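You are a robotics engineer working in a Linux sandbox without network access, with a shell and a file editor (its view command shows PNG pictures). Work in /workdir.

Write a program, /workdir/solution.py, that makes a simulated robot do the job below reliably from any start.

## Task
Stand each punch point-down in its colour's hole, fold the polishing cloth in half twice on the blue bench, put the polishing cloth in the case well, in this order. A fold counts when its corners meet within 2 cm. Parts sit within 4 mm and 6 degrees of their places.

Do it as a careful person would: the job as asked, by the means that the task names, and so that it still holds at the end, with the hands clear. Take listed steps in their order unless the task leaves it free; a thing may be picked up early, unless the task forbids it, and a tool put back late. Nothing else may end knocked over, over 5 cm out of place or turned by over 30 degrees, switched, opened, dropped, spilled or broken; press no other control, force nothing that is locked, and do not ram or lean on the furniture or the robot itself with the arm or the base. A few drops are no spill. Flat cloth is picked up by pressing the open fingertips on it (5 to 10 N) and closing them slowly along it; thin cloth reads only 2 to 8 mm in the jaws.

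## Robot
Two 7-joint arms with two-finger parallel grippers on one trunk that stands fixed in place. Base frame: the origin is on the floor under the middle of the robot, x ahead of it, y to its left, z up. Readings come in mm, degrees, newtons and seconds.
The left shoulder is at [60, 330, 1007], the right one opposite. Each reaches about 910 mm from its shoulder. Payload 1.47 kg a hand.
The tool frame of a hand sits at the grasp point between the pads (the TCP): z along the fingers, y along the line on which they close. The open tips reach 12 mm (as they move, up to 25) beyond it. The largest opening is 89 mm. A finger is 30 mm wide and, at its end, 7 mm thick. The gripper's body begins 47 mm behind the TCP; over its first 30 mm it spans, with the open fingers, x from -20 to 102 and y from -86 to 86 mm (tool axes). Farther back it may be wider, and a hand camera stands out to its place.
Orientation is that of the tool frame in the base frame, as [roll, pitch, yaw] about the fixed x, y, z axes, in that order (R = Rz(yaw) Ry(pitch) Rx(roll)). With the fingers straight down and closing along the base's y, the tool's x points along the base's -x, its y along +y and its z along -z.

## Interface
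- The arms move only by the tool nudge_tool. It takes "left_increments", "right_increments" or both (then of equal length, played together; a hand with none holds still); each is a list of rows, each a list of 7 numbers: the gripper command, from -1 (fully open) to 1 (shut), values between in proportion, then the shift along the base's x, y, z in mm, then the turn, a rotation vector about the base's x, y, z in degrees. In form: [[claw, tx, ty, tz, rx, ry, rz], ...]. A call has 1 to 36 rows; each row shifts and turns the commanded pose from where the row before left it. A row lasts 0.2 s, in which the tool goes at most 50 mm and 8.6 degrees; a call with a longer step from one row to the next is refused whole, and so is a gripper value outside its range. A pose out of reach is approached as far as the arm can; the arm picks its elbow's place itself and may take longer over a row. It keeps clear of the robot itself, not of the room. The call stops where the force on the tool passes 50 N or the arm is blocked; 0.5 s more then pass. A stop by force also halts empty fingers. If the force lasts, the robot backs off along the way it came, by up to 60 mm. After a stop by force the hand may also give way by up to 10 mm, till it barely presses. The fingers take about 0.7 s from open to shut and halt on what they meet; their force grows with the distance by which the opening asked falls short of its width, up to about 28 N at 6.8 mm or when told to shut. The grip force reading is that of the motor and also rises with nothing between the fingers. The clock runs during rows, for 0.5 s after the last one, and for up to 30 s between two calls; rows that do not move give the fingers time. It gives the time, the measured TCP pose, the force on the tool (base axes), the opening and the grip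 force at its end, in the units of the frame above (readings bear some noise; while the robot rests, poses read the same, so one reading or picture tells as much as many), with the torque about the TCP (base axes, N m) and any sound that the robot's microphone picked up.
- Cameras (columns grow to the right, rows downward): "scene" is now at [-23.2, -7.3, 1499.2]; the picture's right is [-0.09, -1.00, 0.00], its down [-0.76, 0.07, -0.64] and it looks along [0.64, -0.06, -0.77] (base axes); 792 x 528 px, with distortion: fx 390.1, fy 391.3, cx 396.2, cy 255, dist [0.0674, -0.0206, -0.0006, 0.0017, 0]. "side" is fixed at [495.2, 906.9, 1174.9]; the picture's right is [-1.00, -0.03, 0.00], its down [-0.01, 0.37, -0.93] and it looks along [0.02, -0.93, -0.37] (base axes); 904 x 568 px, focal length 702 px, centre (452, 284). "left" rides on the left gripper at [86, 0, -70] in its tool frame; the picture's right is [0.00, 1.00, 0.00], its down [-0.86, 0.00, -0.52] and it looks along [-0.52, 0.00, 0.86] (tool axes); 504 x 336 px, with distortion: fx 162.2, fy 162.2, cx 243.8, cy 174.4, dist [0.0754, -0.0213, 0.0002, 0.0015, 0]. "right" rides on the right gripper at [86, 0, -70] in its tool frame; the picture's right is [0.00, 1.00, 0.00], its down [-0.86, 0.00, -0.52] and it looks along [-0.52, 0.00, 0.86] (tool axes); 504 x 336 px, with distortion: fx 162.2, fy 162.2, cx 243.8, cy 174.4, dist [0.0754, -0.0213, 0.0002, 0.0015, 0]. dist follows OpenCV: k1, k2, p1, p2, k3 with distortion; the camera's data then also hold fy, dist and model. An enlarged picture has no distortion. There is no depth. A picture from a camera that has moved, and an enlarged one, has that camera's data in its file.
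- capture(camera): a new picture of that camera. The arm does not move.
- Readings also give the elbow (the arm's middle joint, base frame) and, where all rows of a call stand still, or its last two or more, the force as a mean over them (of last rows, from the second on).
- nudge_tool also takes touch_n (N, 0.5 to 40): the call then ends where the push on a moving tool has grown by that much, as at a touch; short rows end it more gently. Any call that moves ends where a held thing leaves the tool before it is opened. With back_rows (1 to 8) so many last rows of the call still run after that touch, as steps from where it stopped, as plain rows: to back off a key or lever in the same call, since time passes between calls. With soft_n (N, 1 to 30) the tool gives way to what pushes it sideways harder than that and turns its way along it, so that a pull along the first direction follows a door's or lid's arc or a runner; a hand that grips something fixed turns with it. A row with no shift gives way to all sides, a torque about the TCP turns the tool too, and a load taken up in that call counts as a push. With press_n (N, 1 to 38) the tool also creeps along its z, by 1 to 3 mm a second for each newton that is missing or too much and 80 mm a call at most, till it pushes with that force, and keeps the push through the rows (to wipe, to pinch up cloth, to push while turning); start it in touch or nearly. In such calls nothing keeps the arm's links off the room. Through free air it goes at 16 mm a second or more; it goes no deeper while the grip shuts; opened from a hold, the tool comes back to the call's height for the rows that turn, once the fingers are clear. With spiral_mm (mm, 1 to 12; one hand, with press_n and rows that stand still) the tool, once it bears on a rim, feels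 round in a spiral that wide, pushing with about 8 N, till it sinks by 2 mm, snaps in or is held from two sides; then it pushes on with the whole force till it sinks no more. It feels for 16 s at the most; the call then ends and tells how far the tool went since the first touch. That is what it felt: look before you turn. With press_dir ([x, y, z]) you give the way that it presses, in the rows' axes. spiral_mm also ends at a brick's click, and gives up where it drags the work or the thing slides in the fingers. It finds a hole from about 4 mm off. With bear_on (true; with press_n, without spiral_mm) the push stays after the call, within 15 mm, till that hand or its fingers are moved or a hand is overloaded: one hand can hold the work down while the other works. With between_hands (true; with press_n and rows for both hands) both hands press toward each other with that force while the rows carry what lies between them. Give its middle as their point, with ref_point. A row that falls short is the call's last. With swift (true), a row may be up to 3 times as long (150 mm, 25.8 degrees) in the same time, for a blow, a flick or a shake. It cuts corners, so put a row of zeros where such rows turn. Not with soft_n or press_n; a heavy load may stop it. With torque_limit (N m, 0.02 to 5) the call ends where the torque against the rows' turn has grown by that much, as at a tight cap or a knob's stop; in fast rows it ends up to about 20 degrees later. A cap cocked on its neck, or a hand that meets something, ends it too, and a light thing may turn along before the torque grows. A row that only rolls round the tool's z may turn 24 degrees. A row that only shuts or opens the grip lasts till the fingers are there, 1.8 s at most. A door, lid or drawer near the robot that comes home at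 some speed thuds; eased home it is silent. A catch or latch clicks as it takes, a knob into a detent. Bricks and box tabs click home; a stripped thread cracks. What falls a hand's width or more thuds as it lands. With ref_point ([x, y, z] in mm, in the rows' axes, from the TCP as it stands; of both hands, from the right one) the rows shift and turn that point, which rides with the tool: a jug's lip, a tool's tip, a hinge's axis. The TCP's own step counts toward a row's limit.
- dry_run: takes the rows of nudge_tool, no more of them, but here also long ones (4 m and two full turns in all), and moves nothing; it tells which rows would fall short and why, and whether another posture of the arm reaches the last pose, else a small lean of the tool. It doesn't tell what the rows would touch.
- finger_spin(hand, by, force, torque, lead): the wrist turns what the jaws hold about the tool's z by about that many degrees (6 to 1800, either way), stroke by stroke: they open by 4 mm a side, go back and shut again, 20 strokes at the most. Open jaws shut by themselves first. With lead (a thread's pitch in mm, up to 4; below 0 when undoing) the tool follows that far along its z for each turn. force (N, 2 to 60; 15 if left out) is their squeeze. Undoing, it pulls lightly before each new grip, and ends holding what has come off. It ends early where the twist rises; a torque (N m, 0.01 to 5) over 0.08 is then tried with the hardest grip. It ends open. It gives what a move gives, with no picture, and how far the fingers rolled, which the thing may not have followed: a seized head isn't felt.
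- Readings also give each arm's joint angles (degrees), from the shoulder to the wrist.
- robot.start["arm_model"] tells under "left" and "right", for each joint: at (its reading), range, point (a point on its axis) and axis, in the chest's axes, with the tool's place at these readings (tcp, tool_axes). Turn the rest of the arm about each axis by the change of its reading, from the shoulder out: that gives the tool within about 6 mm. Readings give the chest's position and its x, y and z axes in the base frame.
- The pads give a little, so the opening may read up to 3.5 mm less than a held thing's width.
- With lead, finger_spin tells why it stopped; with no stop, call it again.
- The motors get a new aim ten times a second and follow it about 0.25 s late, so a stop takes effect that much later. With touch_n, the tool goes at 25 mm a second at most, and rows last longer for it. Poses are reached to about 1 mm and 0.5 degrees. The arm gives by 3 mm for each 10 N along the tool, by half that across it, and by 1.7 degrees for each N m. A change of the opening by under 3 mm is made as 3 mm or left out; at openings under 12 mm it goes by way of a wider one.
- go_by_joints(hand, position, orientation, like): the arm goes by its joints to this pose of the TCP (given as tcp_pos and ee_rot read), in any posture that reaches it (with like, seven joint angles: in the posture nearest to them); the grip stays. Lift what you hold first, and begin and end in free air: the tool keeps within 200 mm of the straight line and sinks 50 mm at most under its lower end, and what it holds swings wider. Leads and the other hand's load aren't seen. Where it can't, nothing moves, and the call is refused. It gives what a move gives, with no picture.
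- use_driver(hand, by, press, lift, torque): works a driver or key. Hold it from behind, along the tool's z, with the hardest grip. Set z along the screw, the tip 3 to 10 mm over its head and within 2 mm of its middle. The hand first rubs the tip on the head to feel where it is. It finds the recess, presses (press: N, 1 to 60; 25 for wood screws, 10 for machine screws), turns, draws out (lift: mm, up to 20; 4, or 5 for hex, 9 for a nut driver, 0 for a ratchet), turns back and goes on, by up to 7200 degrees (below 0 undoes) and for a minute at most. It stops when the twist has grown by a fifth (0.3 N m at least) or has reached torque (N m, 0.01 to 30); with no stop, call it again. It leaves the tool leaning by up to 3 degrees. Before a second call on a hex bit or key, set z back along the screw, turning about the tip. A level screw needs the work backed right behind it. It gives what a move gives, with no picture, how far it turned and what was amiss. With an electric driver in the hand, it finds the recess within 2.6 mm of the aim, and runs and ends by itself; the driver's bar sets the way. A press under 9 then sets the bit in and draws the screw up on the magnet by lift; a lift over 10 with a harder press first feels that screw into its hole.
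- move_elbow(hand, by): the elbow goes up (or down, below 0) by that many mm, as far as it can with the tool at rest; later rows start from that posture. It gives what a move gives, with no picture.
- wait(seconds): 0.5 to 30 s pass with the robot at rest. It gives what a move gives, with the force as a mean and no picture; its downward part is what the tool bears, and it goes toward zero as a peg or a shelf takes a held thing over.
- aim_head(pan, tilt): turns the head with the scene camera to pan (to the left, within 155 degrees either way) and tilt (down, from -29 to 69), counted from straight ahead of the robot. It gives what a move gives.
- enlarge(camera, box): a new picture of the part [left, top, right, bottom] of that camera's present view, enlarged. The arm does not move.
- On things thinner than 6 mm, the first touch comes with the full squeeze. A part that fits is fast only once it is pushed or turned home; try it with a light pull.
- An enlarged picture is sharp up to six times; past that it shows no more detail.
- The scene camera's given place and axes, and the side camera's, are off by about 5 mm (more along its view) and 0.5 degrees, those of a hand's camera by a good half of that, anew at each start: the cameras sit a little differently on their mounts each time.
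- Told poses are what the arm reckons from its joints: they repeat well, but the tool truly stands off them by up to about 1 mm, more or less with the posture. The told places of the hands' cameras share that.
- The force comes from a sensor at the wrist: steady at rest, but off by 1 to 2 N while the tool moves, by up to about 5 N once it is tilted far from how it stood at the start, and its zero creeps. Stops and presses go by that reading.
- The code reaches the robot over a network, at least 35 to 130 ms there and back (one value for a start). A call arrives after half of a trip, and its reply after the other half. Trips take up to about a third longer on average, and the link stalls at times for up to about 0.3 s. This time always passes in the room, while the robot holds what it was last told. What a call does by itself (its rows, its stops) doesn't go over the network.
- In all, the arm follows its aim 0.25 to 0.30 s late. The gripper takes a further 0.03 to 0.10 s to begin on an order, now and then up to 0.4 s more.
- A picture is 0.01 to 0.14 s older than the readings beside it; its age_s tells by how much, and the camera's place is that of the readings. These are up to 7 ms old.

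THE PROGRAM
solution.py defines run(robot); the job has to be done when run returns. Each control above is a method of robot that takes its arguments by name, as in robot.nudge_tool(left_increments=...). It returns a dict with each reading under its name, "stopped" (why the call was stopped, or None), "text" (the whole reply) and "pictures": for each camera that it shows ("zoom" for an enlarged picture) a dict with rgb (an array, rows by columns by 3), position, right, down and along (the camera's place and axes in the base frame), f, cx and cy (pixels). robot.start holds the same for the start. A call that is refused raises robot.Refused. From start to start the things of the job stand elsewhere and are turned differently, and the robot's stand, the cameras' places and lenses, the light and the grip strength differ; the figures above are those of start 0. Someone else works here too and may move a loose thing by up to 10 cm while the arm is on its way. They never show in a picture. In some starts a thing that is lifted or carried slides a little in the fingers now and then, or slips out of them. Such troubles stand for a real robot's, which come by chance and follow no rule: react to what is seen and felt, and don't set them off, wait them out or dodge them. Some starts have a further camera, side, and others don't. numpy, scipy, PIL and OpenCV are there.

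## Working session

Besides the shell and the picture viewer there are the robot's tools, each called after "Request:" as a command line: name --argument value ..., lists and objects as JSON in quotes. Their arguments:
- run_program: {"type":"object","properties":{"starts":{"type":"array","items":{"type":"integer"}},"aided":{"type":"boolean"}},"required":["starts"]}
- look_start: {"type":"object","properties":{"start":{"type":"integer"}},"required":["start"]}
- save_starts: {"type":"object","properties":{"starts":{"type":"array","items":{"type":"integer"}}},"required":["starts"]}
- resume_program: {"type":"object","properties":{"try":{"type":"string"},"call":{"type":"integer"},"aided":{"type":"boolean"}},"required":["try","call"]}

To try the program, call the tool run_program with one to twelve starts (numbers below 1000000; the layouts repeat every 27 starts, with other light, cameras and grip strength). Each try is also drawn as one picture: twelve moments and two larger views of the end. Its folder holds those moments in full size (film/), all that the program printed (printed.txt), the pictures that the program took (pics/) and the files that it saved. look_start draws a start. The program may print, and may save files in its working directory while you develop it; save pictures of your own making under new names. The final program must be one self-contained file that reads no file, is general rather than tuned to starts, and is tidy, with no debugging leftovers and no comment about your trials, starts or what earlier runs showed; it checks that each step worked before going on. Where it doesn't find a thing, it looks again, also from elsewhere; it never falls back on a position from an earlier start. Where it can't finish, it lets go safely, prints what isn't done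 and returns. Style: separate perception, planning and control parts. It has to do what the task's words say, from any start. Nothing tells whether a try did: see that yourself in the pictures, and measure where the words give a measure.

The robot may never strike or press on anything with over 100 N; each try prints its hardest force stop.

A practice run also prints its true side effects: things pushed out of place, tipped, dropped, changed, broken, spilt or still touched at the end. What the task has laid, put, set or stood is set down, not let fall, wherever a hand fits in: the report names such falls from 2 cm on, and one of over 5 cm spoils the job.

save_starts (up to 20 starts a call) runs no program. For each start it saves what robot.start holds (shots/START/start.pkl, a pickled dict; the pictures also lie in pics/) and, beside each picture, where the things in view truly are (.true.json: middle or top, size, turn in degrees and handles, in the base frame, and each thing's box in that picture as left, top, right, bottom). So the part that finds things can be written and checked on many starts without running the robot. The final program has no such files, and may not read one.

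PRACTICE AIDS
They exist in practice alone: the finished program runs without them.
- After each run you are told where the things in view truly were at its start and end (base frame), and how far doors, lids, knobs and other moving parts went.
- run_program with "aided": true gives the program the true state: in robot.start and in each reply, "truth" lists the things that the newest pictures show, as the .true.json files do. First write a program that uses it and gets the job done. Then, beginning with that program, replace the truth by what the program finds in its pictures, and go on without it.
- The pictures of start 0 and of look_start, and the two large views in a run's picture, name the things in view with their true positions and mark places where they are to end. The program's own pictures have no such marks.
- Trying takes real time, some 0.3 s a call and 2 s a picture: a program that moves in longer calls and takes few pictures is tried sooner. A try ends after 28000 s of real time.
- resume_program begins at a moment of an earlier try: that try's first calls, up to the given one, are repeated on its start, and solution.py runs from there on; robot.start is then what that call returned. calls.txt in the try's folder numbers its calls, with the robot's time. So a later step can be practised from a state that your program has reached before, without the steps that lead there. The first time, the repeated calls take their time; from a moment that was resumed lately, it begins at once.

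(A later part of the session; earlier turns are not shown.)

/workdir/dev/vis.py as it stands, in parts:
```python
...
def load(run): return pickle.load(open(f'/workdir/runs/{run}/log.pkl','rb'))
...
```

```bash
cd /workdir; cat dev/calls.py; for r in 070_start139 070_start160 070_start146; do grep -n STOPPED runs/$r/printed.txt; done; python - <<'E'
import pickle,glob,numpy as np
for r in sorted(glob.glob('runs/070*')+glob.glob('runs/067*')+glob.glob('runs/064*')):
    C=pickle.load(open(r+'/calls.pkl','rb'))
    for i,c in enumerate(C):
        if c['name']=='nudge_tool' and 'hang' in c['who'] and c['r']['stopped']:
            print(r)
            for d in C[i-2:i+4]:
                R=d['r']; k=d['k']; rows=k.get('left_increments',[])
                print('  ',d['n'],d['who'][-3:],len(rows),k.get('press_n'),R['time_s'],R['left_tcp_pos'],R['left_ee_rot'],R['left_contact_force'],(R['stopped'] or '')[:170])
E
```

```text
import sys,pickle,numpy as np
run,a,b,h=sys.argv[1],int(sys.argv[2]),int(sys.argv[3]),sys.argv[4]
for c in pickle.load(open(f'/workdir/runs/{run}/calls.pkl','rb')):
    if a<=c['n']<=b:
        r=c['r']; k=c['k']; rows=k.get(h+'_increments')
        print(c['n'],r['time_s'],c['name'][:6],'/'.join(w for w in c['who'][-4:] if w not in('play','move','go','call')),len(rows) if rows else '-',r[h+'_tcp_pos'],r[h+'_ee_rot'],'F',r[h+'_contact_force'],'w',r[h+'_gripper_width'],r[h+'_finger_force'],(r['stopped'] or '')[:50])
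39:STOPPED 168 325.1 stopped in row 2 (left hand): the force on the tool passed its limit at 57 N (the readings are from after the stop); the commanded pose is now the mea
16:STOPPED 58 120.9 stopped in row 9 (left hand): the force on the tool passed its limit at 54 N (the readings are from after the stop); the commanded pose is now the mea
12:STOPPED 45 86.5 stopped in row 27 (left hand): the force on the tool passed its limit at 50 N (the readings are from after the stop); the commanded pose is now the me
runs/064_start121
   161 ['press', 'jaws', 'play'] 3 5.5 241.3 [482.9, 336.1, 757.3] [-180.0, -0.2, -12.8] [-1.9, -0.6, 6.0] 
   162 ['go', 'move', 'play'] 8 5.5 243.6 [405.6, 431.2, 757.3] [179.7, -0.2, 28.8] [0.4, -1.9, 5.5] 
   163 ['lift', 'move', 'play'] 2 None 244.7 [403.2, 431.7, 824.4] [-180.0, 0.1, 28.9] [0.0, -0.2, -0.6] stopped in row 2 (left hand): the held thing left the tool; the commanded pose is now the measured one
   164 ['lift', 'move', 'play'] 1 None 245.5 [405.3, 431.3, 827.3] [179.7, -0.2, 28.8] [0.0, -0.1, -0.6] 
   165 ['go', 'move', 'play'] 8 None 247.6 [347.6, 430.0, 1082.1] [179.9, -14.9, 0.2] [0.0, 0.1, -0.8] 
   167 ['press', 'move', 'play'] 10 None 250.3 [502.8, 405.7, 769.0] [-179.8, -0.1, 11.9] [-0.1, 0.3, -0.5] 
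runs/064_start121
   313 ['press', 'jaws', 'play'] 3 5.5 527.4 [532.6, 301.4, 762.6] [179.9, -0.3, 74.9] [-0.9, -0.5, 5.3] 
   314 ['go', 'move', 'play'] 20 5.5 532.0 [389.3, 431.0, 759.0] [-179.5, -0.1, -64.5] [1.3, -1.3, 6.5] 
   315 ['lift', 'move', 'play'] 2 None 532.9 [385.6, 431.0, 826.0] [-179.8, 0.2, -64.4] [0.0, -0.3, -0.8] stopped in row 2 (left hand): the held thing left the tool; the commanded pose is now the measured one
   316 ['lift', 'move', 'play'] 1 None 534.5 [390.0, 429.6, 828.6] [-179.5, -0.1, -64.4] [-0.4, -0.2, -0.9] 
   317 ['go', 'move', 'play'] 12 None 537.5 [329.7, 430.9, 1082.5] [180.0, -15.2, 0.1] [-0.5, -0.4, -0.8] 
   319 ['press', 'move', 'play'] 9 None 540.1 [458.1, 420.9, 770.7] [-179.8, 0.4, 10.0] [-2.5, -0.2, 8.3] 
runs/064_start121
   327 ['press', 'jaws', 'play'] 3 5.5 559.0 [649.2, 349.0, 759.5] [179.8, -0.2, -1.5] [-1.3, -0.9, 4.9] 
   328 ['go', 'move', 'play'] 8 5.5 561.2 [425.6, 431.2, 758.9] [180.0, -0.3, 15.9] [1.9, -1.1, 5.7] 
   329 ['lift', 'move', 'play'] 2 None 562.2 [422.0, 431.7, 825.0] [-179.8, 0.2, 16.0] [-0.3, -0.1, -1.1] stopped in row 2 (left hand): the held thing left the tool; the commanded pose is now the measured one
   330 ['lift', 'move', 'play'] 1 None 563.7 [424.2, 431.2, 828.2] [180.0, -0.2, 16.0] [-0.3, -0.5, -0.9] 
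   331 ['go', 'move', 'play'] 7 None 565.7 [366.3, 429.1, 1082.9] [180.0, -15.3, -0.3] [-0.7, 0.4, -0.8] 
   333 ['press', 'move', 'play'] 10 None 568.5 [512.9, 431.7, 771.3] [-179.7, 0.2, 7.8] [-0.7, -0.5, 4.3] 
runs/064_start121
   354 ['press', 'jaws', 'play'] 3 5.5 614.4 [558.3, 355.0, 756.9] [-179.8, 0.1, -52.8] [-1.2, -0.7, 4.1] 
   355 ['go', 'move', 'play'] 16 5.5 618.2 [412.3, 430.3, 756.1] [178.9, -0.2, 69.0] [1.4, -0.7, 6.3] 
   356 ['lift', 'move', 'play'] 2 None 619.1 [409.8, 430.1, 820.6] [179.5, -0.1, 69.2] [-0.5, -0.1, -1.2] stopped in row 2 (left hand): the held thing left the tool; the commanded pose is now the measured one
   357 ['lift', 'move', 'play'] 1 None 619.9 [411.4, 430.3, 826.0] [179.1, -0.1, 69.1] [-0.3, 0.0, -0.7] 
   358 ['go', 'move', 'play'] 12 None 622.9 [353.0, 430.7, 1082.4] [179.9, -15.1, -0.3] [-0.2, 0.1, -0.9] 
   360 ['press', 'move', 'play'] 10 None 625.6 [542.3, 418.6, 769.1] [179.8, -0.1, 5.9] [-0.3, -0.3, -0.5] 
runs/064_start121
   381 ['press', 'jaws', 'play'] 3 5.5 672.9 [552.8, 352.8, 757.3] [-179.6, 0.0, 59.5] [-2.0, -0.9, 6.2] 
   382 ['go', 'move', 'play'] 16 5.5 676.6 [423.4, 430.2, 756.6] [179.8, -0.1, -43.3] [1.8, -1.7, 6.5] 
   383 ['lift', 'move', 'play'] 2 None 677.6 [419.6, 429.9, 821.5] [179.6, 0.0, -43.3] [-0.8, -0.1, -1.1] stopped in row 2 (left hand): the held thing left the tool; the commanded pose is now the measured one
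   384 ['lift', 'move', 'play'] 1 None 678.4 [423.0, 430.3, 826.6] [179.6, 0.0, -43.2] [0.0, -0.3, -0.8] 
   385 ['go', 'move', 'play'] 9 None 680.7 [363.3, 429.8, 1082.3] [-179.9, -15.3, 0.0] [-0.5, 0.6, -0.6] 
   387 ['press', 'move', 'play'] 10 None 683.5 [542.0, 446.0, 769.7] [-179.9, 0.1, 8.7] [-0.7, 0.0, -0.7] 
runs/064_start121
   632 ['press', 'jaws', 'play'] 3 5.5 1159.7 [530.2, 324.9, 759.6] [179.5, -0.5, 8.9] [-1.0, 0.4, 3.8] 
   633 ['go', 'move', 'play'] 8 5.5 1161.9 [409.1, 429.7, 758.5] [179.6, -0.4, 4.3] [1.2, -1.4, 5.6] 
   634 ['lift', 'move', 'play'] 2 None 1163.0 [406.7, 430.0, 825.5] [-179.7, 0.3, 4.0] [-0.4, -0.9, -1.1] stopped in row 2 (left hand): the held thing left the tool; the commanded pose is now the measured one
   635 ['lift', 'move', 'play'] 1 None 1164.5 [409.1, 429.1, 828.3] [179.5, -0.5, 4.4] [0.0, -0.7, -1.0] 
   636 ['go', 'move', 'play'] 7 None 1166.7 [350.5, 429.5, 1083.0] [-179.9, -14.9, -0.3] [-0.6, -0.1, -0.7] 
   638 ['press', 'move', 'play'] 9 None 1169.3 [493.4, 425.5, 770.6] [179.9, -0.2, 9.6] [-1.1, -0.9, 4.7] 
runs/064_start133
   163 ['press', 'jaws', 'play'] 3 5.5 237.9 [501.7, 218.5, 757.8] [179.8, 0.1, -23.5] [-0.7, 0.0, 3.0] 
   164 ['go', 'move', 'play'] 8 5.5 240.1 [403.9, 428.5, 756.7] [179.7, -0.2, 21.5] [0.5, -1.9, 6.2] 
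   165 ['lift', 'move', 'play'] 2 None 240.9 [401.6, 429.1, 823.9] [179.9, -0.1, 21.6] [-0.5, 0.1, 0.0] stopped in row 2 (left hand): the held thing left the tool; the commanded pose is now the measured one
   166 ['lift', 'move', 'play'] 1 None 241.7 [403.6, 428.1, 826.8] [179.8, -0.4, 21.6] [-0.1, 0.0, 0.3] 
   167 ['go', 'move', 'play'] 7 None 243.7 [345.3, 429.4, 1082.2] [-179.9, -14.9, 0.1] [-0.9, 0.3, 0.0] 
   169 ['press', 'move', 'play'] 10 None 246.5 [517.1, 404.3, 769.2] [179.8, 0.4, 5.4] [-0.8, 0.5, -0.2] 
runs/067_start144
   129 ['press', 'jaws', 'play'] 3 5.5 290.7 [616.8, 327.5, 757.9] [-179.9, 0.0, 58.4] [-1.3, -0.7, 6.2] 
   130 ['go', 'move', 'play'] 16 5.5 294.6 [472.7, 397.9, 757.3] [-179.6, -0.2, -50.5] [2.0, -0.9, 6.4] 
   131 ['lift', 'move', 'play'] 2 None 295.7 [470.3, 397.8, 823.5] [-179.9, 0.1, -50.4] [0.2, -0.1, -0.3] stopped in row 2 (left hand): the held thing left the tool; the commanded pose is now the measured one
   132 ['lift', 'move', 'play'] 1 None 296.5 [472.7, 397.6, 827.1] [-179.6, -0.1, -50.4] [0.0, 0.0, -0.6] 
   133 ['go', 'move', 'play'] 10 None 299.2 [413.1, 397.7, 1082.7] [180.0, -15.1, 0.1] [0.1, 0.0, -0.7] 
   135 ['press', 'move', 'play'] 10 None 301.9 [599.5, 418.9, 768.2] [179.8, 0.2, 7.1] [0.3, 0.1, 0.0] 
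runs/067_start160
   161 ['go', 'move', 'play'] 36 25.0 321.4 [352.1, 353.7, 765.4] [-178.6, 0.6, -66.6] [0.2, 6.3, 23.7] 
   162 ['go', 'move', 'play'] 5 25.0 323.0 [353.3, 429.9, 765.3] [-179.0, -0.1, -67.2] [0.1, -7.0, 28.0] 
   163 ['go', 'move', 'play'] 15 25.0 323.9 [367.6, 431.2, 765.7] [-179.3, 0.2, -66.8] [0.1, 0.7, 4.0] stopped in row 2 (left hand): the force on the tool passed its limit at 55 N (the readings are from after the stop); the commanded pose is now the measured one
   164 ['go', 'move', 'play'] 15 25.0 324.7 [374.0, 429.9, 765.4] [-179.4, 0.3, -66.7] [-2.1, 1.9, 10.5] 
   165 ['go', 'move', 'play'] 15 25.0 325.5 [374.0, 429.8, 765.4] [-179.4, 0.3, -66.7] [-2.6, 1.7, 11.9] 
   166 ['lift', 'move', 'play'] 2 None 326.6 [371.7, 429.1, 833.1] [-179.7, 0.1, -66.6] [0.2, 0.2, 0.3] 
runs/067_start160
   183 ['press', 'jaws', 'play'] 3 5.5 359.0 [655.1, 339.2, 759.4] [-179.9, -0.2, 1.9] [-1.6, 0.1, 4.9] 
   184 ['go', 'move', 'play'] 12 5.5 362.0 [408.3, 430.0, 758.4] [179.8, -0.3, 11.1] [1.9, -0.5, 7.0] 
   185 ['lift', 'move', 'play'] 2 None 362.9 [404.7, 430.2, 825.2] [179.8, -0.1, 11.2] [-0.4, 0.2, -0.1] stopped in row 2 (left hand): the held thing left the tool; the commanded pose is now the measured one
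   186 ['lift', 'move', 'play'] 1 None 363.7 [408.7, 430.3, 828.5] [179.7, -0.5, 11.2] [-0.1, 0.0, 0.2] 
   187 ['go', 'move', 'play'] 7 None 365.7 [348.0, 429.8, 1082.0] [-179.7, -14.8, 0.0] [0.1, 0.1, 0.0] 
   189 ['press', 'move', 'play'] 9 None 368.3 [483.7, 428.3, 769.6] [179.8, 0.0, 4.5] [-0.4, 0.2, 1.3] 
runs/070_start139
   166 ['press', 'jaws', 'play'] 3 25.0 318.5 [510.8, 461.5, 765.9] [-179.7, -0.1, -5.4] [-5.7, -0.5, 25.3] 
   167 ['go', 'move', 'play'] 25 25.0 324.2 [354.5, 428.0, 766.1] [179.5, -0.3, 5.2] [0.7, -6.2, 26.1] 
   168 ['go', 'move', 'play'] 15 25.0 325.1 [369.5, 430.7, 766.5] [-179.9, -0.1, 5.8] [0.7, 1.5, 5.3] stopped in row 2 (left hand): the force on the tool passed its limit at 57 N (the readings are from after the stop); the commanded pose is now the measured one
   169 ['go', 'move', 'play'] 15 25.0 326.0 [374.5, 428.3, 766.2] [180.0, 0.1, 5.8] [-2.4, 0.1, 11.8] 
   170 ['go', 'move', 'play'] 15 25.0 326.9 [374.6, 428.3, 766.2] [180.0, 0.1, 5.8] [-2.6, 0.3, 11.8] 
   171 ['lift', 'move', 'play'] 2 None 328.1 [372.5, 428.0, 834.3] [179.8, 0.0, 5.7] [0.6, -0.2, 0.5] 
runs/070_start145
   25 ['press', 'jaws', 'play'] 3 5.5 43.2 [509.8, 216.4, 758.4] [179.9, 0.0, -16.3] [-0.3, 0.4, 4.4] 
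   26 ['go', 'move', 'play'] 8 5.5 45.4 [414.7, 426.8, 757.3] [179.9, -0.3, 14.0] [0.4, -1.6, 7.0] 
   27 ['lift', 'move', 'play'] 2 None 46.3 [412.8, 427.4, 824.2] [-179.8, -0.1, 14.1] [0.0, 0.2, -0.2] stopped in row 2 (left hand): the held thing left the tool; the commanded pose is now the measured one
   28 ['lift', 'move', 'play'] 1 None 47.2 [414.4, 426.0, 827.2] [180.0, -0.5, 14.2] [0.3, 0.0, 0.2] 
   29 ['go', 'move', 'play'] 7 None 49.2 [355.9, 428.2, 1081.9] [-179.9, -14.9, -0.2] [0.0, -0.1, -0.2] 
   31 ['press', 'move', 'play'] 10 None 52.0 [507.1, 409.1, 769.5] [179.8, 0.1, 13.2] [-0.3, 0.0, 0.3] 
runs/070_start146
   43 ['press', 'move', 'play'] 10 None 79.4 [455.2, 504.8, 769.5] [180.0, -0.1, 6.5] [0.7, -0.9, 0.5] 
   44 ['press', 'jaws', 'play'] 3 25.0 80.6 [457.6, 505.7, 765.6] [-179.8, -0.5, 6.5] [-5.4, -2.1, 24.1] 
   45 ['go', 'move', 'play'] 28 25.0 86.5 [259.1, 402.9, 767.2] [175.6, 10.1, -6.8] [0.2, -0.7, 2.5] stopped in row 27 (left hand): the force on the tool passed its limit at 50 N (the readings are from after the stop); the commanded pose is now the measured one
   46 ['go', 'move', 'play'] 16 25.0 90.2 [639.6, 388.0, 765.8] [-179.6, -0.3, -6.3] [-5.0, 1.1, 21.6] 
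   47 ['lift', 'move', 'play'] 2 None 91.3 [635.1, 385.8, 821.1] [-179.9, 0.2, -6.4] [0.6, -0.1, -0.2] 
   48 ['go', 'move', 'play'] 9 None 93.8 [396.5, 414.3, 1083.2] [179.8, -15.2, -0.2] [0.6, -0.8, 0.1] 
runs/070_start160
   56 ['press', 'move', 'play'] 10 None 117.3 [593.3, 408.5, 768.9] [179.9, 0.4, 6.2] [0.0, 0.4, 0.3] 
   57 ['press', 'jaws', 'play'] 3 25.0 118.5 [596.5, 409.0, 765.9] [-179.9, -0.1, 6.2] [-5.9, 0.0, 23.4] 
   58 ['go', 'move', 'play'] 29 25.0 120.9 [382.7, 411.9, 766.0] [-179.8, -1.2, -6.5] [-0.9, 0.5, 3.9] stopped in row 9 (left hand): the force on the tool passed its limit at 54 N (the readings are from after the stop); the commanded pose is now the measured one
   59 ['go', 'move', 'play'] 14 25.0 124.3 [735.9, 326.9, 766.0] [-179.6, -0.6, -6.5] [-6.0, 1.3, 23.2] 
   60 ['lift', 'move', 'play'] 2 None 125.4 [732.0, 327.3, 819.9] [179.9, -0.2, -6.5] [-0.3, 0.0, 0.1] 
   61 ['go', 'move', 'play'] 9 None 127.8 [493.5, 352.7, 1082.5] [-179.9, -15.3, 0.0] [-0.1, 0.3, -0.2] 
runs/070_start160
   193 ['press', 'jaws', 'play'] 3 5.5 388.7 [559.1, 197.5, 758.6] [-179.9, -0.2, 11.6] [-1.4, 0.0, 4.7] 
   194 ['go', 'move', 'play'] 12 5.5 391.7 [402.3, 429.8, 757.3] [179.7, -0.3, -15.7] [1.3, -1.8, 6.9] 
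   195 ['lift', 'move', 'play'] 2 None 392.6 [399.9, 429.9, 823.5] [179.7, -0.1, -15.7] [-0.1, -0.2, -0.4] stopped in row 2 (left hand): the held thing left the tool; the commanded pose is now the measured one
   196 ['lift', 'move', 'play'] 1 None 393.4 [402.0, 429.3, 827.5] [179.7, 0.0, -15.7] [-0.2, 0.1, 0.1] 
   197 ['go', 'move', 'play'] 7 None 395.4 [344.4, 430.5, 1082.0] [-179.8, -15.5, 0.2] [0.2, 0.2, 0.2] 
   199 ['press', 'move', 'play'] 9 None 398.0 [464.0, 436.7, 769.5] [179.7, 0.3, 33.5] [0.3, 0.0, 1.9] 
```

```bash
cd /workdir; python - <<'E'
import pickle,glob,numpy as np
for r,ns in (('070_start139',(168,169,170)),('070_start146',(45,)),('070_start160',(58,))):
    C=pickle.load(open('runs/'+r+'/calls.pkl','rb'))
    for c in C:
        if c['n'] in ns:
            print(r,c['n'],np.round(c['k']['left_increments'][:2],1).tolist()); print('\n'.join(l for l in c['r']['text'].split('\n') if not l.startswith(('right','chest','head')))[:900]); print()
E
```

```text
070_start139 168 [[1.0, 30.5, -8.5, -0.0, 0.2, 0.1, 0.1], [1.0, 30.5, -8.5, -0.0, 0.2, 0.1, 0.1]]
time_s: 325.1
left_tcp_pos: [369.5, 430.7, 766.5]
left_ee_rot: [-179.9, -0.1, 5.8]
left_contact_force: [0.7, 1.5, 5.3]
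left_moment: [0.01, 0.15, 0.02]
left_gripper_width: 0.0
left_finger_force: 20.5
left_joint angles: [59.7, -4.6, -80.3, 158.5, -12.0, 22.6, -3.6]
left_elbow: [97.9, 368.2, 1299.9]
left joints allow a turn about the tool's z of: [160.0, -240.0]
stops so far: 1, the hardest at 57 N
stopped in row 2 (left hand): the force on the tool passed its limit at 57 N (the readings are from after the stop); the commanded pose is now the measured one

070_start139 169 [[1.0, 25.5, -9.4, -0.0, -0.0, 0.0, -0.1], [1.0, 25.5, -9.4, -0.0, -0.0, 0.0, -0.1]]
time_s: 326.0
left_tcp_pos: [374.5, 428.3, 766.2]
left_ee_rot: [180.0, 0.1, 5.8]
left_contact_force: [-2.4, 0.1, 11.8]
left_moment: [-0.01, 0.12, -0.01]
left_gripper_width: 0.0
left_finger_force: 19.7
left_joint angles: [65.4, -1.0, -83.4, 157.7, -2.5, 22.5, -9.9]
left_elbow: [107.9, 351.2, 1299.9]
left hand out of reach, approached as far as the arm can: row 1 (row 1: the arm can't take that pose from this posture; short by 22.0 mm and 0.0 degrees)
left joints allow a turn about the tool's z of: [210.0, -230.0]
stops so far: 1, the hardest at 57 N

070_start139 170 [[1.0, 23.9, -8.6, -0.0, 0.0, -0.0, -0.1], [1.0, 23.9, -8.6, -0.0, 0.0, -0.0, -0.1]]
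time_s: 326.9
left_tcp_pos: [374.6, 428.3, 766.2]
left_ee_rot: [180.0, 0.1, 5.8]
left_contact_force: [-2.6, 0.3, 11.8]
left_moment: [-0.02, 0.1, 0.0]
left_gripper_width: 0.0
left_finger_force: 20.3
left_joint angles: [65.4, -1.0, -83.4, 157.7, -2.5, 22.5, -9.8]
left_elbow: [107.9, 351.2, 1299.9]
left hand out of reach, approached as far as the arm can: row 1 (row 1: the arm can't take that pose from this posture; short by 25.0 mm and 0.0 degrees)
left joints allow a turn about the tool's z of: [210.0, -230.0]
stops so far: 1, the hardest at 57 N

070_start146 45 [[1.0, -26.4, -0.4, -0.0, -0.1, 0.1, -3.2], [1.0, -26.4, -0.4, -0.0, -0.1, 0.1, -3.2]]
time_s: 86.5
left_tcp_pos: [259.1, 402.9, 767.2]
left_ee_rot: [175.6, 10.1, -6.8]
left_contact_force: [0.2, -0.7, 2.5]
left_moment: [0.06, 0.14, -0.03]
left_gripper_width: 0.0
left_finger_force: 22.6
left_joint angles: [-33.1, -16.1, 15.8, 171.0, 6.9, 35.7, -30.7]
left_elbow: [40.1, 300.0, 1303.2]
left joints allow a turn about the tool's z of: [160.0, -220.0]
stops so far: 1, the hardest at 50 N
stopped in row 27 (left hand): the force on the tool passed its limit at 50 N (the readings are from after the stop); the commanded pose is now the measured one

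070_start160 58 [[1.0, -31.7, 0.1, -0.0, -0.0, 0.0, -3.1], [1.0, -31.7, 0.1, -0.0, -0.0, 0.0, -3.1]]
time_s: 120.9
left_tcp_pos: [382.7, 411.9, 766.0]
left_ee_rot: [-179.8, -1.2, -6.5]
left_contact_force: [-0.9, 0.5, 3.9]
left_moment: [-0.03, 0.02, -0.01]
left_gripper_width: 0.0
left_finger_force: 16.6
left_joint angles: [74.5, -3.8, -91.0, 158.0, -10.0, 21.0, -13.8]
left_elbow: [105.2, 364.1, 1299.1]
left hand out of reach, approached as far as the arm can: row 8 (row 8: the arm can't take that pose from this posture; short by 18.0 mm and 0.0 degrees)
left joints allow a turn about the tool's z of: [200.0, -240.0]
stops so far: 1, the hardest at 54 N
stopped in row 9 (left hand): the force on the tool passed its limit at 54 N (the readings are from after the stop); the commanded pose is now the measured one
```

```bash
cd /workdir; python - <<'E'
import pickle,glob,numpy as np
for r in sorted(glob.glob('runs/070*')+glob.glob('runs/067*')+glob.glob('runs/064*')):
    C=pickle.load(open(r+'/calls.pkl','rb'))
    print(r); line=''
    for i,c in enumerate(C):
        if c['name']=='nudge_tool' and c['k'].get('press_n')==25:
            R=c['r']; J=R['left_joint angles']
            if 'press' in c['who']:
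                if line: print(line)
                line='  %3d'%c['n']
            line+=' | x%d y%d J %d,%d,%d,%d%s%s'%(*R['left_tcp_pos'][:2],*J[:4],' STOP' if R['stopped'] else '',' SHORT' if 'out of reach' in R['text'] else '')
    print(line)
C=pickle.load(open('shots/0/start.pkl','rb'))
for k,v in C['arm_model']['left'].items(): print(k,v)
E
```

```text
runs/064_start108
  237 | x492 y529 J -3,22,-21,127 | x351 y547 J -12,5,-23,150 | x733 y448 J -3,57,-11,64
  250 | x543 y542 J 112,-40,-131,112 | x349 y548 J 65,-20,-108,148 | x732 y447 J 145,-67,-132,61
runs/064_start117
  169 | x571 y435 J -144,-40,129,114 | x400 y395 J -110,-13,104,152 | x775 y299 J -152,-66,135,63
  182 | x681 y322 J -17,46,23,88 | x400 y397 J -33,2,21,154 | x777 y298 J -5,58,13,64
  195 | x598 y421 J -44,38,38,108 | x401 y397 J -65,4,52,154 | x775 y297 J -14,61,28,64
  208 | x695 y331 J -4,45,5,85 | x399 y396 J -10,2,0,154 | x777 y299 J 1,57,1,64
  221 | x554 y377 J 28,28,-33,121 | x400 y395 J 31,3,-41,154 | x775 y299 J 15,60,-22,64
  364 | x552 y406 J -28,25,19,121 | x400 y397 J -39,2,27,154 | x776 y297 J -7,59,17,64
  377 | x644 y410 J -41,46,40,97 | x400 y397 J -66,4,53,154 | x776 y297 J -14,61,29,63
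  390 | x588 y416 J -151,-38,138,111 | x400 y396 J -116,-10,108,153 | x776 y299 J -154,-66,137,63
runs/064_start119
  224 | x415 y479 J 2,9,-23,146 | x248 y492 J -13,-14,-33,170 | x632 y391 J 5,36,-13,102
  237 | x441 y501 J -34,13,9,140 | x247 y493 J -40,-13,0,171 | x632 y389 J -14,36,9,102
  327 | x423 y500 J 11,13,-35,143 | x247 y492 J -5,-16,-43,170 | x631 y391 J 12,37,-21,102
runs/064_start121
  168 | x506 y406 J 0,17,-9,132 | x348 y429 J -7,-4,-11,162 | x730 y328 J 2,53,-3,70
  181 | x557 y448 J -34,27,21,119 | x348 y429 J -43,-4,25,162 | x731 y328 J -11,55,18,69
  320 | x459 y420 J -64,18,49,139 | x349 y429 J -78,-9,63,161 | x729 y327 J -21,59,35,69
  334 | x515 y432 J -49,24,36,128 | x348 y429 J -60,-6,43,162 | x731 y327 J -16,56,27,69
  347 | x525 y425 J -19,20,7,127 | x348 y429 J -19,-4,0,162 | x730 y328 J -2,53,3,70
  361 | x545 y419 J 27,29,-38,122 | x351 y428 J 29,-5,-50,162 | x729 y329 J 16,56,-25,69
  374 | x667 y460 J -6,43,-7,89 | x347 y428 J -12,-4,-6,162 | x731 y329 J 0,53,0,70
  388 | x544 y446 J -40,26,26,121 | x350 y429 J -49,-4,32,162 | x729 y328 J -13,55,21,69
  525 | x478 y408 J -29,14,17,138 | x349 y429 J -39,-4,21,162 | x730 y328 J -10,54,16,69
  538 | x571 y412 J 22,31,-32,116 | x349 y428 J 21,-5,-42,162 | x728 y329 J 13,55,-20,69
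  639 | x495 y425 J -12,16,0,134 | x348 y428 J -17,-4,-1,162 | x730 y329 J -1,53,2,70
  652 | x576 y429 J -146,-39,132,113 | x354 y477 J -109,0,82,158 SHORT | x725 y326 J -22,59,36,71
runs/064_start122
  164 | x451 y445 J -7,11,-8,142 | x299 y459 J -14,-10,-15,168 | x682 y358 J 0,43,-4,88
  177 | x490 y446 J 30,23,-43,132 | x300 y459 J 19,-14,-57,167 | x681 y359 J 21,48,-31,87
runs/064_start133
  170 | x520 y404 J -4,19,-5,129 | x351 y427 J -9,-3,-9,162 | x733 y328 J 1,54,-2,69
  183 | x576 y446 J -34,30,23,114 | x351 y427 J -46,-4,28,162 | x732 y327 J -12,56,19,68
  331 | x470 y416 J -22,13,10,139 | x351 y427 J -25,-3,6,162 | x732 y327 J -4,54,7,69
runs/067_start135
   31 | x495 y501 J -1,20,-19,129 | x352 y516 J -9,2,-22,154 | x734 y418 J -1,56,-9,66
   44 | x534 y514 J 24,37,-48,117 | x351 y516 J 37,7,-67,153 | x734 y417 J 11,61,-32,64
runs/067_start144
   31 | x573 y436 J -146,-40,130,113 | x403 y394 J -112,-12,106,152 | x778 y298 J -153,-67,136,62
   44 | x702 y363 J -19,49,22,81 | x401 y396 J -37,2,25,154 | x779 y297 J -7,59,16,62
   57 | x649 y450 J -43,48,40,93 | x403 y395 J -76,6,63,153 | x777 y296 J -16,62,32,63
   70 | x707 y359 J -8,48,8,80 | x401 y396 J -19,2,8,154 | x778 y296 J -1,58,6,63
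   83 | x622 y436 J -35,38,27,102 | x401 y395 J -50,3,39,154 | x779 y296 J -10,60,23,62
   96 | x710 y358 J -1,48,-1,79 | x401 y395 J -6,2,-4,154 | x779 y297 J 3,58,0,63
  109 | x613 y415 J -29,35,22,106 | x402 y395 J -38,3,26,154 | x779 y296 J -7,59,17,63
  122 | x709 y353 J 3,48,-7,79 | x402 y395 J 0,2,-10,154 | x779 y297 J 5,58,-4,63
  136 | x603 y419 J -28,33,20,109 | x401 y395 J -37,2,25,154 | x778 y297 J -7,59,16,63
runs/067_start147
   31 | x555 y483 J -2,27,-15,117 | x401 y495 J -11,7,-13,148 | x777 y397 J -1,58,-6,65
   44 | x637 y515 J -26,41,10,93 | x400 y496 J -40,7,13,148 | x779 y396 J -11,58,10,65
runs/067_start148
   31 | x499 y452 J -137,-33,122,128 | x354 y427 J -92,-11,80,160 | x729 y328 J -154,-62,137,68
runs/067_start149
   31 | x455 y442 J -7,12,-7,141 | x300 y458 J -16,-9,-13,168 | x684 y357 J 0,44,-2,87
   44 | x466 y452 J 30,20,-45,137 | x301 y458 J 19,-14,-55,167 | x683 y358 J 20,48,-30,86
runs/067_start160
   31 | x518 y408 J -5,19,-4,130 | x348 y429 J -10,-4,-9,162 | x732 y328 J 1,54,-2,69
   44 | x534 y417 J 31,29,-41,124 | x350 y428 J 35,-6,-57,162 | x729 y329 J 18,57,-29,69
  134 | x485 y433 J -7,15,-5,136 | x349 y429 J -11,-4,-8,162 | x730 y328 J 1,53,-1,70
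  147 | x484 y431 J -5,15,-8,136 | x349 y428 J -8,-4,-10,162 | x731 y329 J 1,53,-2,69
  160 | x505 y415 J -129,-36,118,128 | x352 y353 J -67,-15,72,164 | x353 y429 J -82,-7,68,161 | x367 y431 J -122,5,100,159 STOP | x374 y429 J -114,1,95,158 SHORT | x374 y429 J -114,1,95,158 SHORT
  176 | x458 y430 J -64,17,48,140 | x351 y429 J -74,-7,58,161 | x729 y327 J -20,58,33,69
  190 | x485 y428 J -53,19,38,135 | x350 y428 J -58,-5,42,162 | x729 y327 J -16,56,26,69
runs/070_start139
   31 | x522 y442 J 2,21,-16,127 | x352 y426 J 1,-4,-20,162 | x733 y326 J 6,54,-9,68
   44 | x503 y413 J -24,17,13,133 | x352 y426 J -27,-3,9,162 | x734 y327 J -5,55,8,68
   57 | x627 y425 J -16,35,7,103 | x352 y427 J -27,-3,9,162 | x733 y326 J -5,54,9,68
   70 | x568 y454 J -46,33,34,114 | x353 y427 J -64,-4,47,161 | x732 y325 J -17,58,28,68
  166 | x510 y461 J 121,-27,-138,127 | x354 y428 J 90,9,-103,160 | x369 y430 J 59,-4,-80,158 STOP | x374 y428 J 65,-1,-83,157 SHORT | x374 y428 J 65,-1,-83,157 SHORT
runs/070_start142
   31 | x541 y394 J -4,22,-2,124 | x351 y427 J -7,-3,-11,162 | x732 y327 J 2,54,-3,69
   44 | x637 y446 J -20,38,10,98 | x349 y427 J -31,-4,13,162 | x733 y327 J -6,55,11,68
   57 | x566 y449 J -50,34,39,115 | x351 y428 J -72,-6,56,161 | x731 y326 J -19,58,32,68
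runs/070_start144
   31 | x573 y436 J -145,-40,129,113 | x401 y394 J -110,-13,104,152 | x778 y297 J -153,-67,135,61
   44 | x693 y329 J -146,-57,131,82 | x401 y395 J -105,-22,101,151 | x778 y298 J -151,-69,130,61
   57 | x607 y380 J -142,-44,131,106 | x401 y394 J -107,-19,102,151 | x778 y297 J -152,-68,132,61
runs/070_start145
   32 | x510 y409 J -10,18,0,131 | x353 y424 J -17,-3,0,162 | x735 y326 J -1,54,3,68
   45 | x525 y445 J -44,24,30,125 | x354 y426 J -53,-4,36,161 | x735 y325 J -14,57,23,67
runs/070_start146
   31 | x421 y473 J -2,9,-18,146 | x252 y490 J -16,-14,-27,170 | x636 y388 J 2,36,-9,100
   44 | x457 y505 J -37,15,12,136 | x259 y402 J -33,-16,15,171 STOP | x639 y388 J -16,37,12,100
runs/070_start160
   31 | x503 y407 J -13,17,3,133 | x349 y429 J -30,-4,11,163 | x730 y328 J -7,54,11,69
   44 | x551 y404 J 29,30,-39,120 | x349 y428 J 27,-6,-48,162 | x730 y329 J 15,56,-24,69
   57 | x596 y409 J 135,-38,-141,109 | x382 y411 J 74,-3,-91,158 STOP SHORT | x735 y326 J 156,-63,-137,66
  200 | x466 y437 J -37,14,21,139 | x349 y429 J -45,-4,27,162 | x731 y328 J -12,55,19,70
  213 | x471 y404 J 16,14,-25,139 | x350 y429 J 8,-4,-28,162 | x730 y329 J 9,54,-13,70
  226 | x610 y437 J -28,34,18,106 | x349 y429 J -48,-4,31,162 | x730 y328 J -13,55,21,69
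  239 | x579 y448 J -142,-47,123,110 | x347 y388 J -86,-39,87,159 SHORT | x731 y325 J -148,-69,122,66
  252 | x507 y457 J -126,-57,105,124 | x348 y427 J -98,-49,90,156 | x730 y330 J -146,-72,116,66
at [38.99, -17.76, -15.14, 122.68, -4.74, 74.53, -154.16]
range [[-175.0, 175.0], [-116.0, 118.0], [-175.0, 175.0], [-3.0, 181.0], [-175.0, 175.0], [-95.0, 178.0], [-175.0, 175.0]]
point [[60.0, 330.0, 0.0], [60.0, 330.0, 0.0], [-9.5, 386.2, 279.0], [36.7, 366.5, 294.5], [355.2, 219.6, 277.7], [355.2, 219.6, 277.7], [423.6, 186.5, 180.7]]
axis [[0.0, 0.0, -1.0], [0.6291, 0.7773, 0.0], [0.2371, -0.1919, -0.9524], [0.414, 0.9068, -0.0796], [-0.8677, 0.4196, 0.2665], [0.4353, 0.9003, -0.0001], [-0.0002, 0.0002, 1.0]]
slides [False, False, False, False, False, False, False]
tcp [423.7, 186.5, 30.9]
tool_axes [[-1.0, -0.0006, -0.0002], [-0.0006, 1.0, -0.0002], [0.0002, -0.0002, -1.0]]
```

```bash
cd /workdir; python - <<'E'
import pickle,glob,numpy as np
for r in sorted(glob.glob('runs/070*')+glob.glob('runs/064_start1[12][17]')):
    C=pickle.load(open(r+'/calls.pkl','rb'))
    print(r)
    for i,c in enumerate(C):
        if c['name']=='go_by_joints' and i:
            h=c['k']['hand']; R=c['r']; P=C[i-1]['r']
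            if h=='left': print('  ',c['n'],h,c['who'][-3:-1],np.round(P[h+'_joint angles']).astype(int).tolist(),'->',np.round(R[h+'_joint angles']).astype(int).tolist(),R[h+'_tcp_pos'],'%.1fs'%(R['time_s']-P['time_s']))
C=pickle.load(open('runs/070_start160/calls.pkl','rb'))
for c in C:
    if 28<c['n']<62: print(c['n'],c['who'][-5:-2],np.round(c['r']['left_joint angles']).astype(int).tolist(),c['r']['left_tcp_pos'],c['r']['left_elbow'])
E
```

```text
runs/064_start117
   4 left ['overviews', 'park'] [40, -11, -13, 121, -3, 70, -152] -> [-17, -25, -18, 118, -8, 86, -13] [329.7, 560.1, 1100.1] 3.5s
   19 left ['give_way', 'park'] [18, -48, -18, 139, -15, 72, 6] -> [-18, -25, -17, 118, -7, 86, -13] [330.2, 560.8, 1100.0] 1.7s
   158 left ['overviews', 'park'] [18, 34, 18, 65, -11, 68, 2] -> [-18, -25, -18, 118, -7, 86, -13] [330.5, 560.2, 1100.0] 2.7s
   249 left ['do', 'fold_once'] [36, -14, -32, 115, -10, 63, 6] -> [-5, 34, -2, 64, 1, 78, 25] [704.6, 402.9, 1010.3] 2.9s
   320 left ['give_way', 'park'] [39, -26, 3, 127, -10, 68, 45] -> [-18, -25, -17, 118, -7, 86, -13] [330.6, 559.2, 1099.8] 2.7s
   418 left ['do', 'fold_once'] [-109, 26, 122, 113, -27, 67, 20] -> [-5, 34, -2, 64, 1, 78, 27] [705.7, 399.3, 1009.1] 4.4s
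   491 left ['give_way', 'park'] [38, -26, 4, 127, -8, 68, 44] -> [-18, -25, -17, 118, -7, 86, -13] [329.7, 560.0, 1100.3] 2.1s
runs/064_start121
   4 left ['overviews', 'park'] [39, -16, -14, 116, -4, 80, -154] -> [-17, -25, -18, 118, -7, 86, -13] [330.2, 560.2, 1099.7] 3.5s
   19 left ['give_way', 'park'] [17, -56, -28, 139, -22, 78, 0] -> [-18, -25, -17, 118, -7, 86, -13] [329.7, 560.1, 1099.7] 1.5s
   156 left ['overviews', 'park'] [11, 5, 19, 105, -2, 55, -1] -> [-18, -25, -18, 118, -7, 86, -14] [328.7, 560.9, 1100.4] 1.5s
   209 left ['do', 'fold_once'] [-18, -21, 11, 123, 6, 63, -9] -> [-11, 27, 3, 74, -1, 79, 25] [659.1, 428.9, 1010.0] 1.9s
   308 left ['overviews', 'park'] [65, 5, -37, 106, 5, 56, -6] -> [-18, -25, -17, 118, -7, 86, -13] [330.8, 559.2, 1099.9] 3.2s
   416 left ['do', 'fold_once'] [-20, -22, 13, 123, 7, 64, -10] -> [-10, 26, 1, 74, 0, 79, 24] [656.3, 430.3, 1010.7] 1.9s
   514 left ['overviews', 'park'] [65, 5, -37, 106, 5, 55, -6] -> [-18, -25, -18, 118, -7, 86, -13] [330.2, 560.4, 1099.4] 2.6s
   627 left ['overviews', 'park'] [54, 4, -25, 106, 4, 55, -5] -> [-18, -25, -17, 118, -7, 86, -13] [329.7, 560.8, 1100.6] 2.3s
   680 left ['do', 'fold_once'] [-46, -27, 34, 123, 20, 66, -19] -> [-9, 25, 0, 77, 0, 78, 25] [650.5, 426.6, 1010.8] 2.8s
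   761 left ['real_run', 'park'] [70, 5, -42, 106, 5, 55, -6] -> [-18, -25, -17, 118, -7, 86, -13] [329.8, 560.3, 1099.7] 2.7s
runs/070_start139
   3 left ['overviews', 'park'] [40, -13, -14, 121, -3, 72, -153] -> [-17, -25, -18, 118, -7, 86, -13] [329.8, 559.8, 1099.7] 3.5s
   20 left ['overviews', 'park'] [37, 29, -16, 72, 10, 65, -9] -> [-18, -25, -17, 118, -7, 86, -13] [329.3, 560.8, 1100.6] 2.0s
   98 left ['do', 'fold_once'] [-35, -23, 25, 122, 14, 64, -15] -> [-11, 28, 2, 73, -1, 79, 24] [660.9, 429.8, 1009.1] 2.1s
   175 left ['overviews', 'park'] [46, -28, -40, 122, -21, 66, 14] -> [-18, -25, -17, 118, -8, 86, -13] [329.8, 560.5, 1099.7] 2.9s
runs/070_start142
   3 left ['overviews', 'park'] [69, -18, -40, 121, -12, 73, -145] -> [-18, -25, -18, 118, -7, 86, -13] [329.6, 560.2, 1099.5] 3.4s
   20 left ['overviews', 'park'] [22, 31, 8, 68, -5, 66, 2] -> [-18, -25, -17, 118, -7, 86, -13] [330.2, 560.3, 1099.9] 2.1s
   85 left ['do', 'fold_once'] [-40, -25, 30, 123, 16, 65, -16] -> [-10, 26, 2, 75, -1, 79, 25] [656.1, 423.6, 1009.2] 2.9s
   156 left ['give_way', 'park'] [31, -34, 14, 131, -2, 71, 44] -> [-18, -25, -17, 118, -7, 86, -13] [330.3, 559.3, 1100.4] 2.8s
runs/070_start144
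   3 left ['overviews', 'park'] [27, -4, 3, 114, 0, 70, -149] -> [-19, -25, -16, 118, -7, 86, -14] [329.8, 560.0, 1100.0] 3.5s
   20 left ['overviews', 'park'] [33, 33, -5, 65, 4, 67, -5] -> [-18, -25, -17, 118, -7, 86, -13] [331.3, 558.6, 1100.2] 2.8s
   85 left ['do', 'fold_once'] [-108, 26, 120, 113, -28, 68, 20] -> [-5, 34, -2, 64, 2, 77, 25] [711.5, 402.1, 1010.0] 3.5s
   158 left ['give_way', 'park'] [42, -25, 0, 126, -11, 69, 46] -> [-18, -25, -17, 118, -7, 86, -13] [330.8, 559.5, 1099.4] 2.8s
runs/070_start145
   3 left ['overviews', 'park'] [28, -5, 3, 109, 0, 76, -150] -> [-19, -25, -16, 118, -7, 86, -13] [329.4, 559.8, 1099.3] 3.5s
   20 left ['overviews', 'park'] [33, 33, 2, 65, -2, 67, 2] -> [-18, -25, -17, 118, -7, 86, -13] [330.9, 559.0, 1100.1] 2.8s
   73 left ['do', 'fold_once'] [-28, -22, 20, 123, 10, 63, -12] -> [-12, 28, 3, 72, -2, 80, 24] [662.8, 429.2, 1009.7] 2.2s
   143 left ['give_way', 'park'] [28, -34, 16, 132, -1, 70, 42] -> [-18, -25, -17, 118, -7, 86, -13] [330.7, 558.5, 1099.9] 2.7s
runs/070_start146
   3 left ['overviews', 'park'] [44, -17, -7, 114, -2, 83, -143] -> [-17, -25, -18, 118, -7, 86, -13] [330.2, 560.1, 1100.1] 3.5s
   20 left ['overviews', 'park'] [32, 30, 5, 70, -4, 65, 6] -> [-18, -25, -18, 118, -7, 86, -13] [329.8, 560.1, 1100.0] 2.0s
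   72 left ['do', 'fold_once'] [-18, -38, 3, 136, 6, 68, -17] -> [-4, 8, -14, 101, 2, 72, 20] [553.9, 482.5, 1009.9] 2.0s
runs/070_start160
   3 left ['overviews', 'park'] [27, -6, 2, 110, 0, 76, -151] -> [-20, -25, -16, 118, -7, 86, -14] [329.6, 560.4, 1100.3] 3.5s
   20 left ['overviews', 'park'] [37, 33, -10, 65, 8, 67, -8] -> [-18, -25, -17, 118, -7, 86, -13] [330.6, 559.5, 1100.3] 2.7s
   85 left ['do', 'fold_once'] [71, -42, -56, 118, -39, 75, 25] -> [-8, 32, -2, 67, 1, 82, 19] [674.8, 436.9, 1010.5] 2.7s
   156 left ['give_way', 'park'] [36, -35, 11, 132, -5, 72, 47] -> [-18, -25, -17, 118, -7, 86, -13] [329.8, 560.3, 1100.1] 2.1s
   280 left ['do', 'fold_once'] [-74, -39, 51, 121, 38, 74, -34] -> [-11, 26, 2, 75, -1, 79, 24] [655.7, 430.6, 1010.0] 3.2s
30 ['hang', 'hang', 'press'] [-14, 16, 4, 134, -2, 30, 37] [499.6, 406.9, 768.8] [190.0, 358.0, 1273.0]
31 ['hang', 'hang', 'press'] [-14, 17, 4, 134, -2, 29, 38] [503.0, 407.2, 765.5] [192.9, 359.1, 1272.0]
32 ['hang', 'drag', 'go'] [-30, -4, 12, 163, 2, 20, -66] [349.4, 429.0, 765.4] [91.0, 335.9, 1302.8]
33 ['hang', 'drag', 'go'] [-7, 55, 12, 70, -11, 57, -40] [730.7, 328.8, 765.5] [327.8, 353.9, 1134.9]
34 ['hang', 'hang', 'lift'] [-7, 50, 12, 69, -10, 63, -40] [725.6, 327.2, 816.9] [316.1, 352.0, 1156.9]
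35 ['look_from_above', 'travel', 'go'] [-15, -21, 10, 123, 6, 63, -8] [493.8, 353.9, 1083.7] [6.8, 306.0, 1299.0]
37 ['shove', 'slide', 'press'] [-11, 28, 5, 116, -5, 36, -74] [579.2, 382.5, 760.7] [242.1, 360.0, 1241.0]
38 ['shove', 'slide', 'press'] [-11, 28, 5, 116, -5, 36, -74] [579.4, 382.9, 758.6] [243.0, 361.0, 1240.0]
39 ['slide', 'drag', 'go'] [14, 15, -27, 141, 15, 26, 66] [458.5, 430.8, 758.2] [181.9, 323.0, 1279.1]
40 ['shove', 'slide', 'lift'] [18, 2, -32, 141, 2, 37, 75] [455.3, 430.9, 825.0] [123.0, 338.9, 1298.1]
41 ['look_from_above', 'travel', 'go'] [29, -46, -33, 133, -24, 73, 6] [399.3, 430.1, 1081.9] [-84.2, 440.8, 1243.1]
43 ['hang', 'hang', 'press'] [31, 30, -40, 121, 30, 39, -16] [549.4, 403.9, 769.8] [233.0, 267.1, 1241.0]
44 ['hang', 'hang', 'press'] [30, 31, -39, 120, 31, 39, -17] [551.8, 404.3, 767.7] [236.1, 267.1, 1239.1]
45 ['hang', 'drag', 'go'] [27, -6, -49, 162, -12, 22, -24] [349.7, 428.8, 767.8] [79.9, 364.0, 1301.9]
46 ['hang', 'drag', 'go'] [16, 56, -25, 69, 24, 59, -24] [730.6, 329.2, 767.6] [325.9, 277.9, 1128.9]
47 ['hang', 'hang', 'lift'] [16, 51, -26, 70, 22, 64, -23] [726.1, 326.8, 820.0] [313.8, 278.9, 1154.0]
48 ['look_from_above', 'travel', 'go'] [31, -24, -28, 123, -13, 64, 7] [494.1, 353.2, 1083.3] [7.0, 390.0, 1293.8]
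50 ['shove', 'slide', 'press'] [26, 35, -32, 111, 28, 41, -98] [596.4, 360.4, 759.7] [256.0, 263.0, 1220.1]
51 ['shove', 'slide', 'press'] [26, 36, -32, 111, 28, 40, -98] [597.1, 360.9, 757.0] [258.0, 263.1, 1219.0]
52 ['slide', 'drag', 'go'] [54, 32, -64, 139, 52, 38, 41] [453.9, 429.6, 756.6] [199.8, 216.1, 1242.8]
53 ['shove', 'slide', 'lift'] [72, 26, -86, 140, 39, 45, 50] [451.2, 429.7, 823.5] [151.0, 221.9, 1269.0]
54 ['look_from_above', 'travel', 'go'] [126, 42, -156, 134, 25, 73, -39] [394.8, 430.9, 1083.1] [-16.1, 186.9, 1256.9]
56 ['hang', 'hang', 'press'] [136, -37, -141, 110, -33, 45, 20] [593.3, 408.5, 768.9] [233.0, 453.0, 1214.9]
57 ['hang', 'hang', 'press'] [136, -38, -141, 110, -34, 44, 20] [596.5, 409.0, 765.9] [236.1, 454.0, 1212.9]
58 ['hang', 'drag', 'go'] [74, -4, -91, 158, -10, 21, -14] [382.7, 411.9, 766.0] [105.2, 364.1, 1299.1]
59 ['hang', 'drag', 'go'] [156, -63, -138, 67, -42, 64, 13] [735.9, 326.9, 766.0] [329.1, 411.0, 1105.1]
60 ['hang', 'hang', 'lift'] [154, -59, -134, 67, -40, 70, 12] [732.0, 327.3, 819.9] [318.8, 413.1, 1128.0]
61 ['look_from_above', 'travel', 'go'] [119, 32, -135, 122, 29, 69, -26] [493.5, 352.7, 1082.5] [32.0, 203.9, 1275.0]
```

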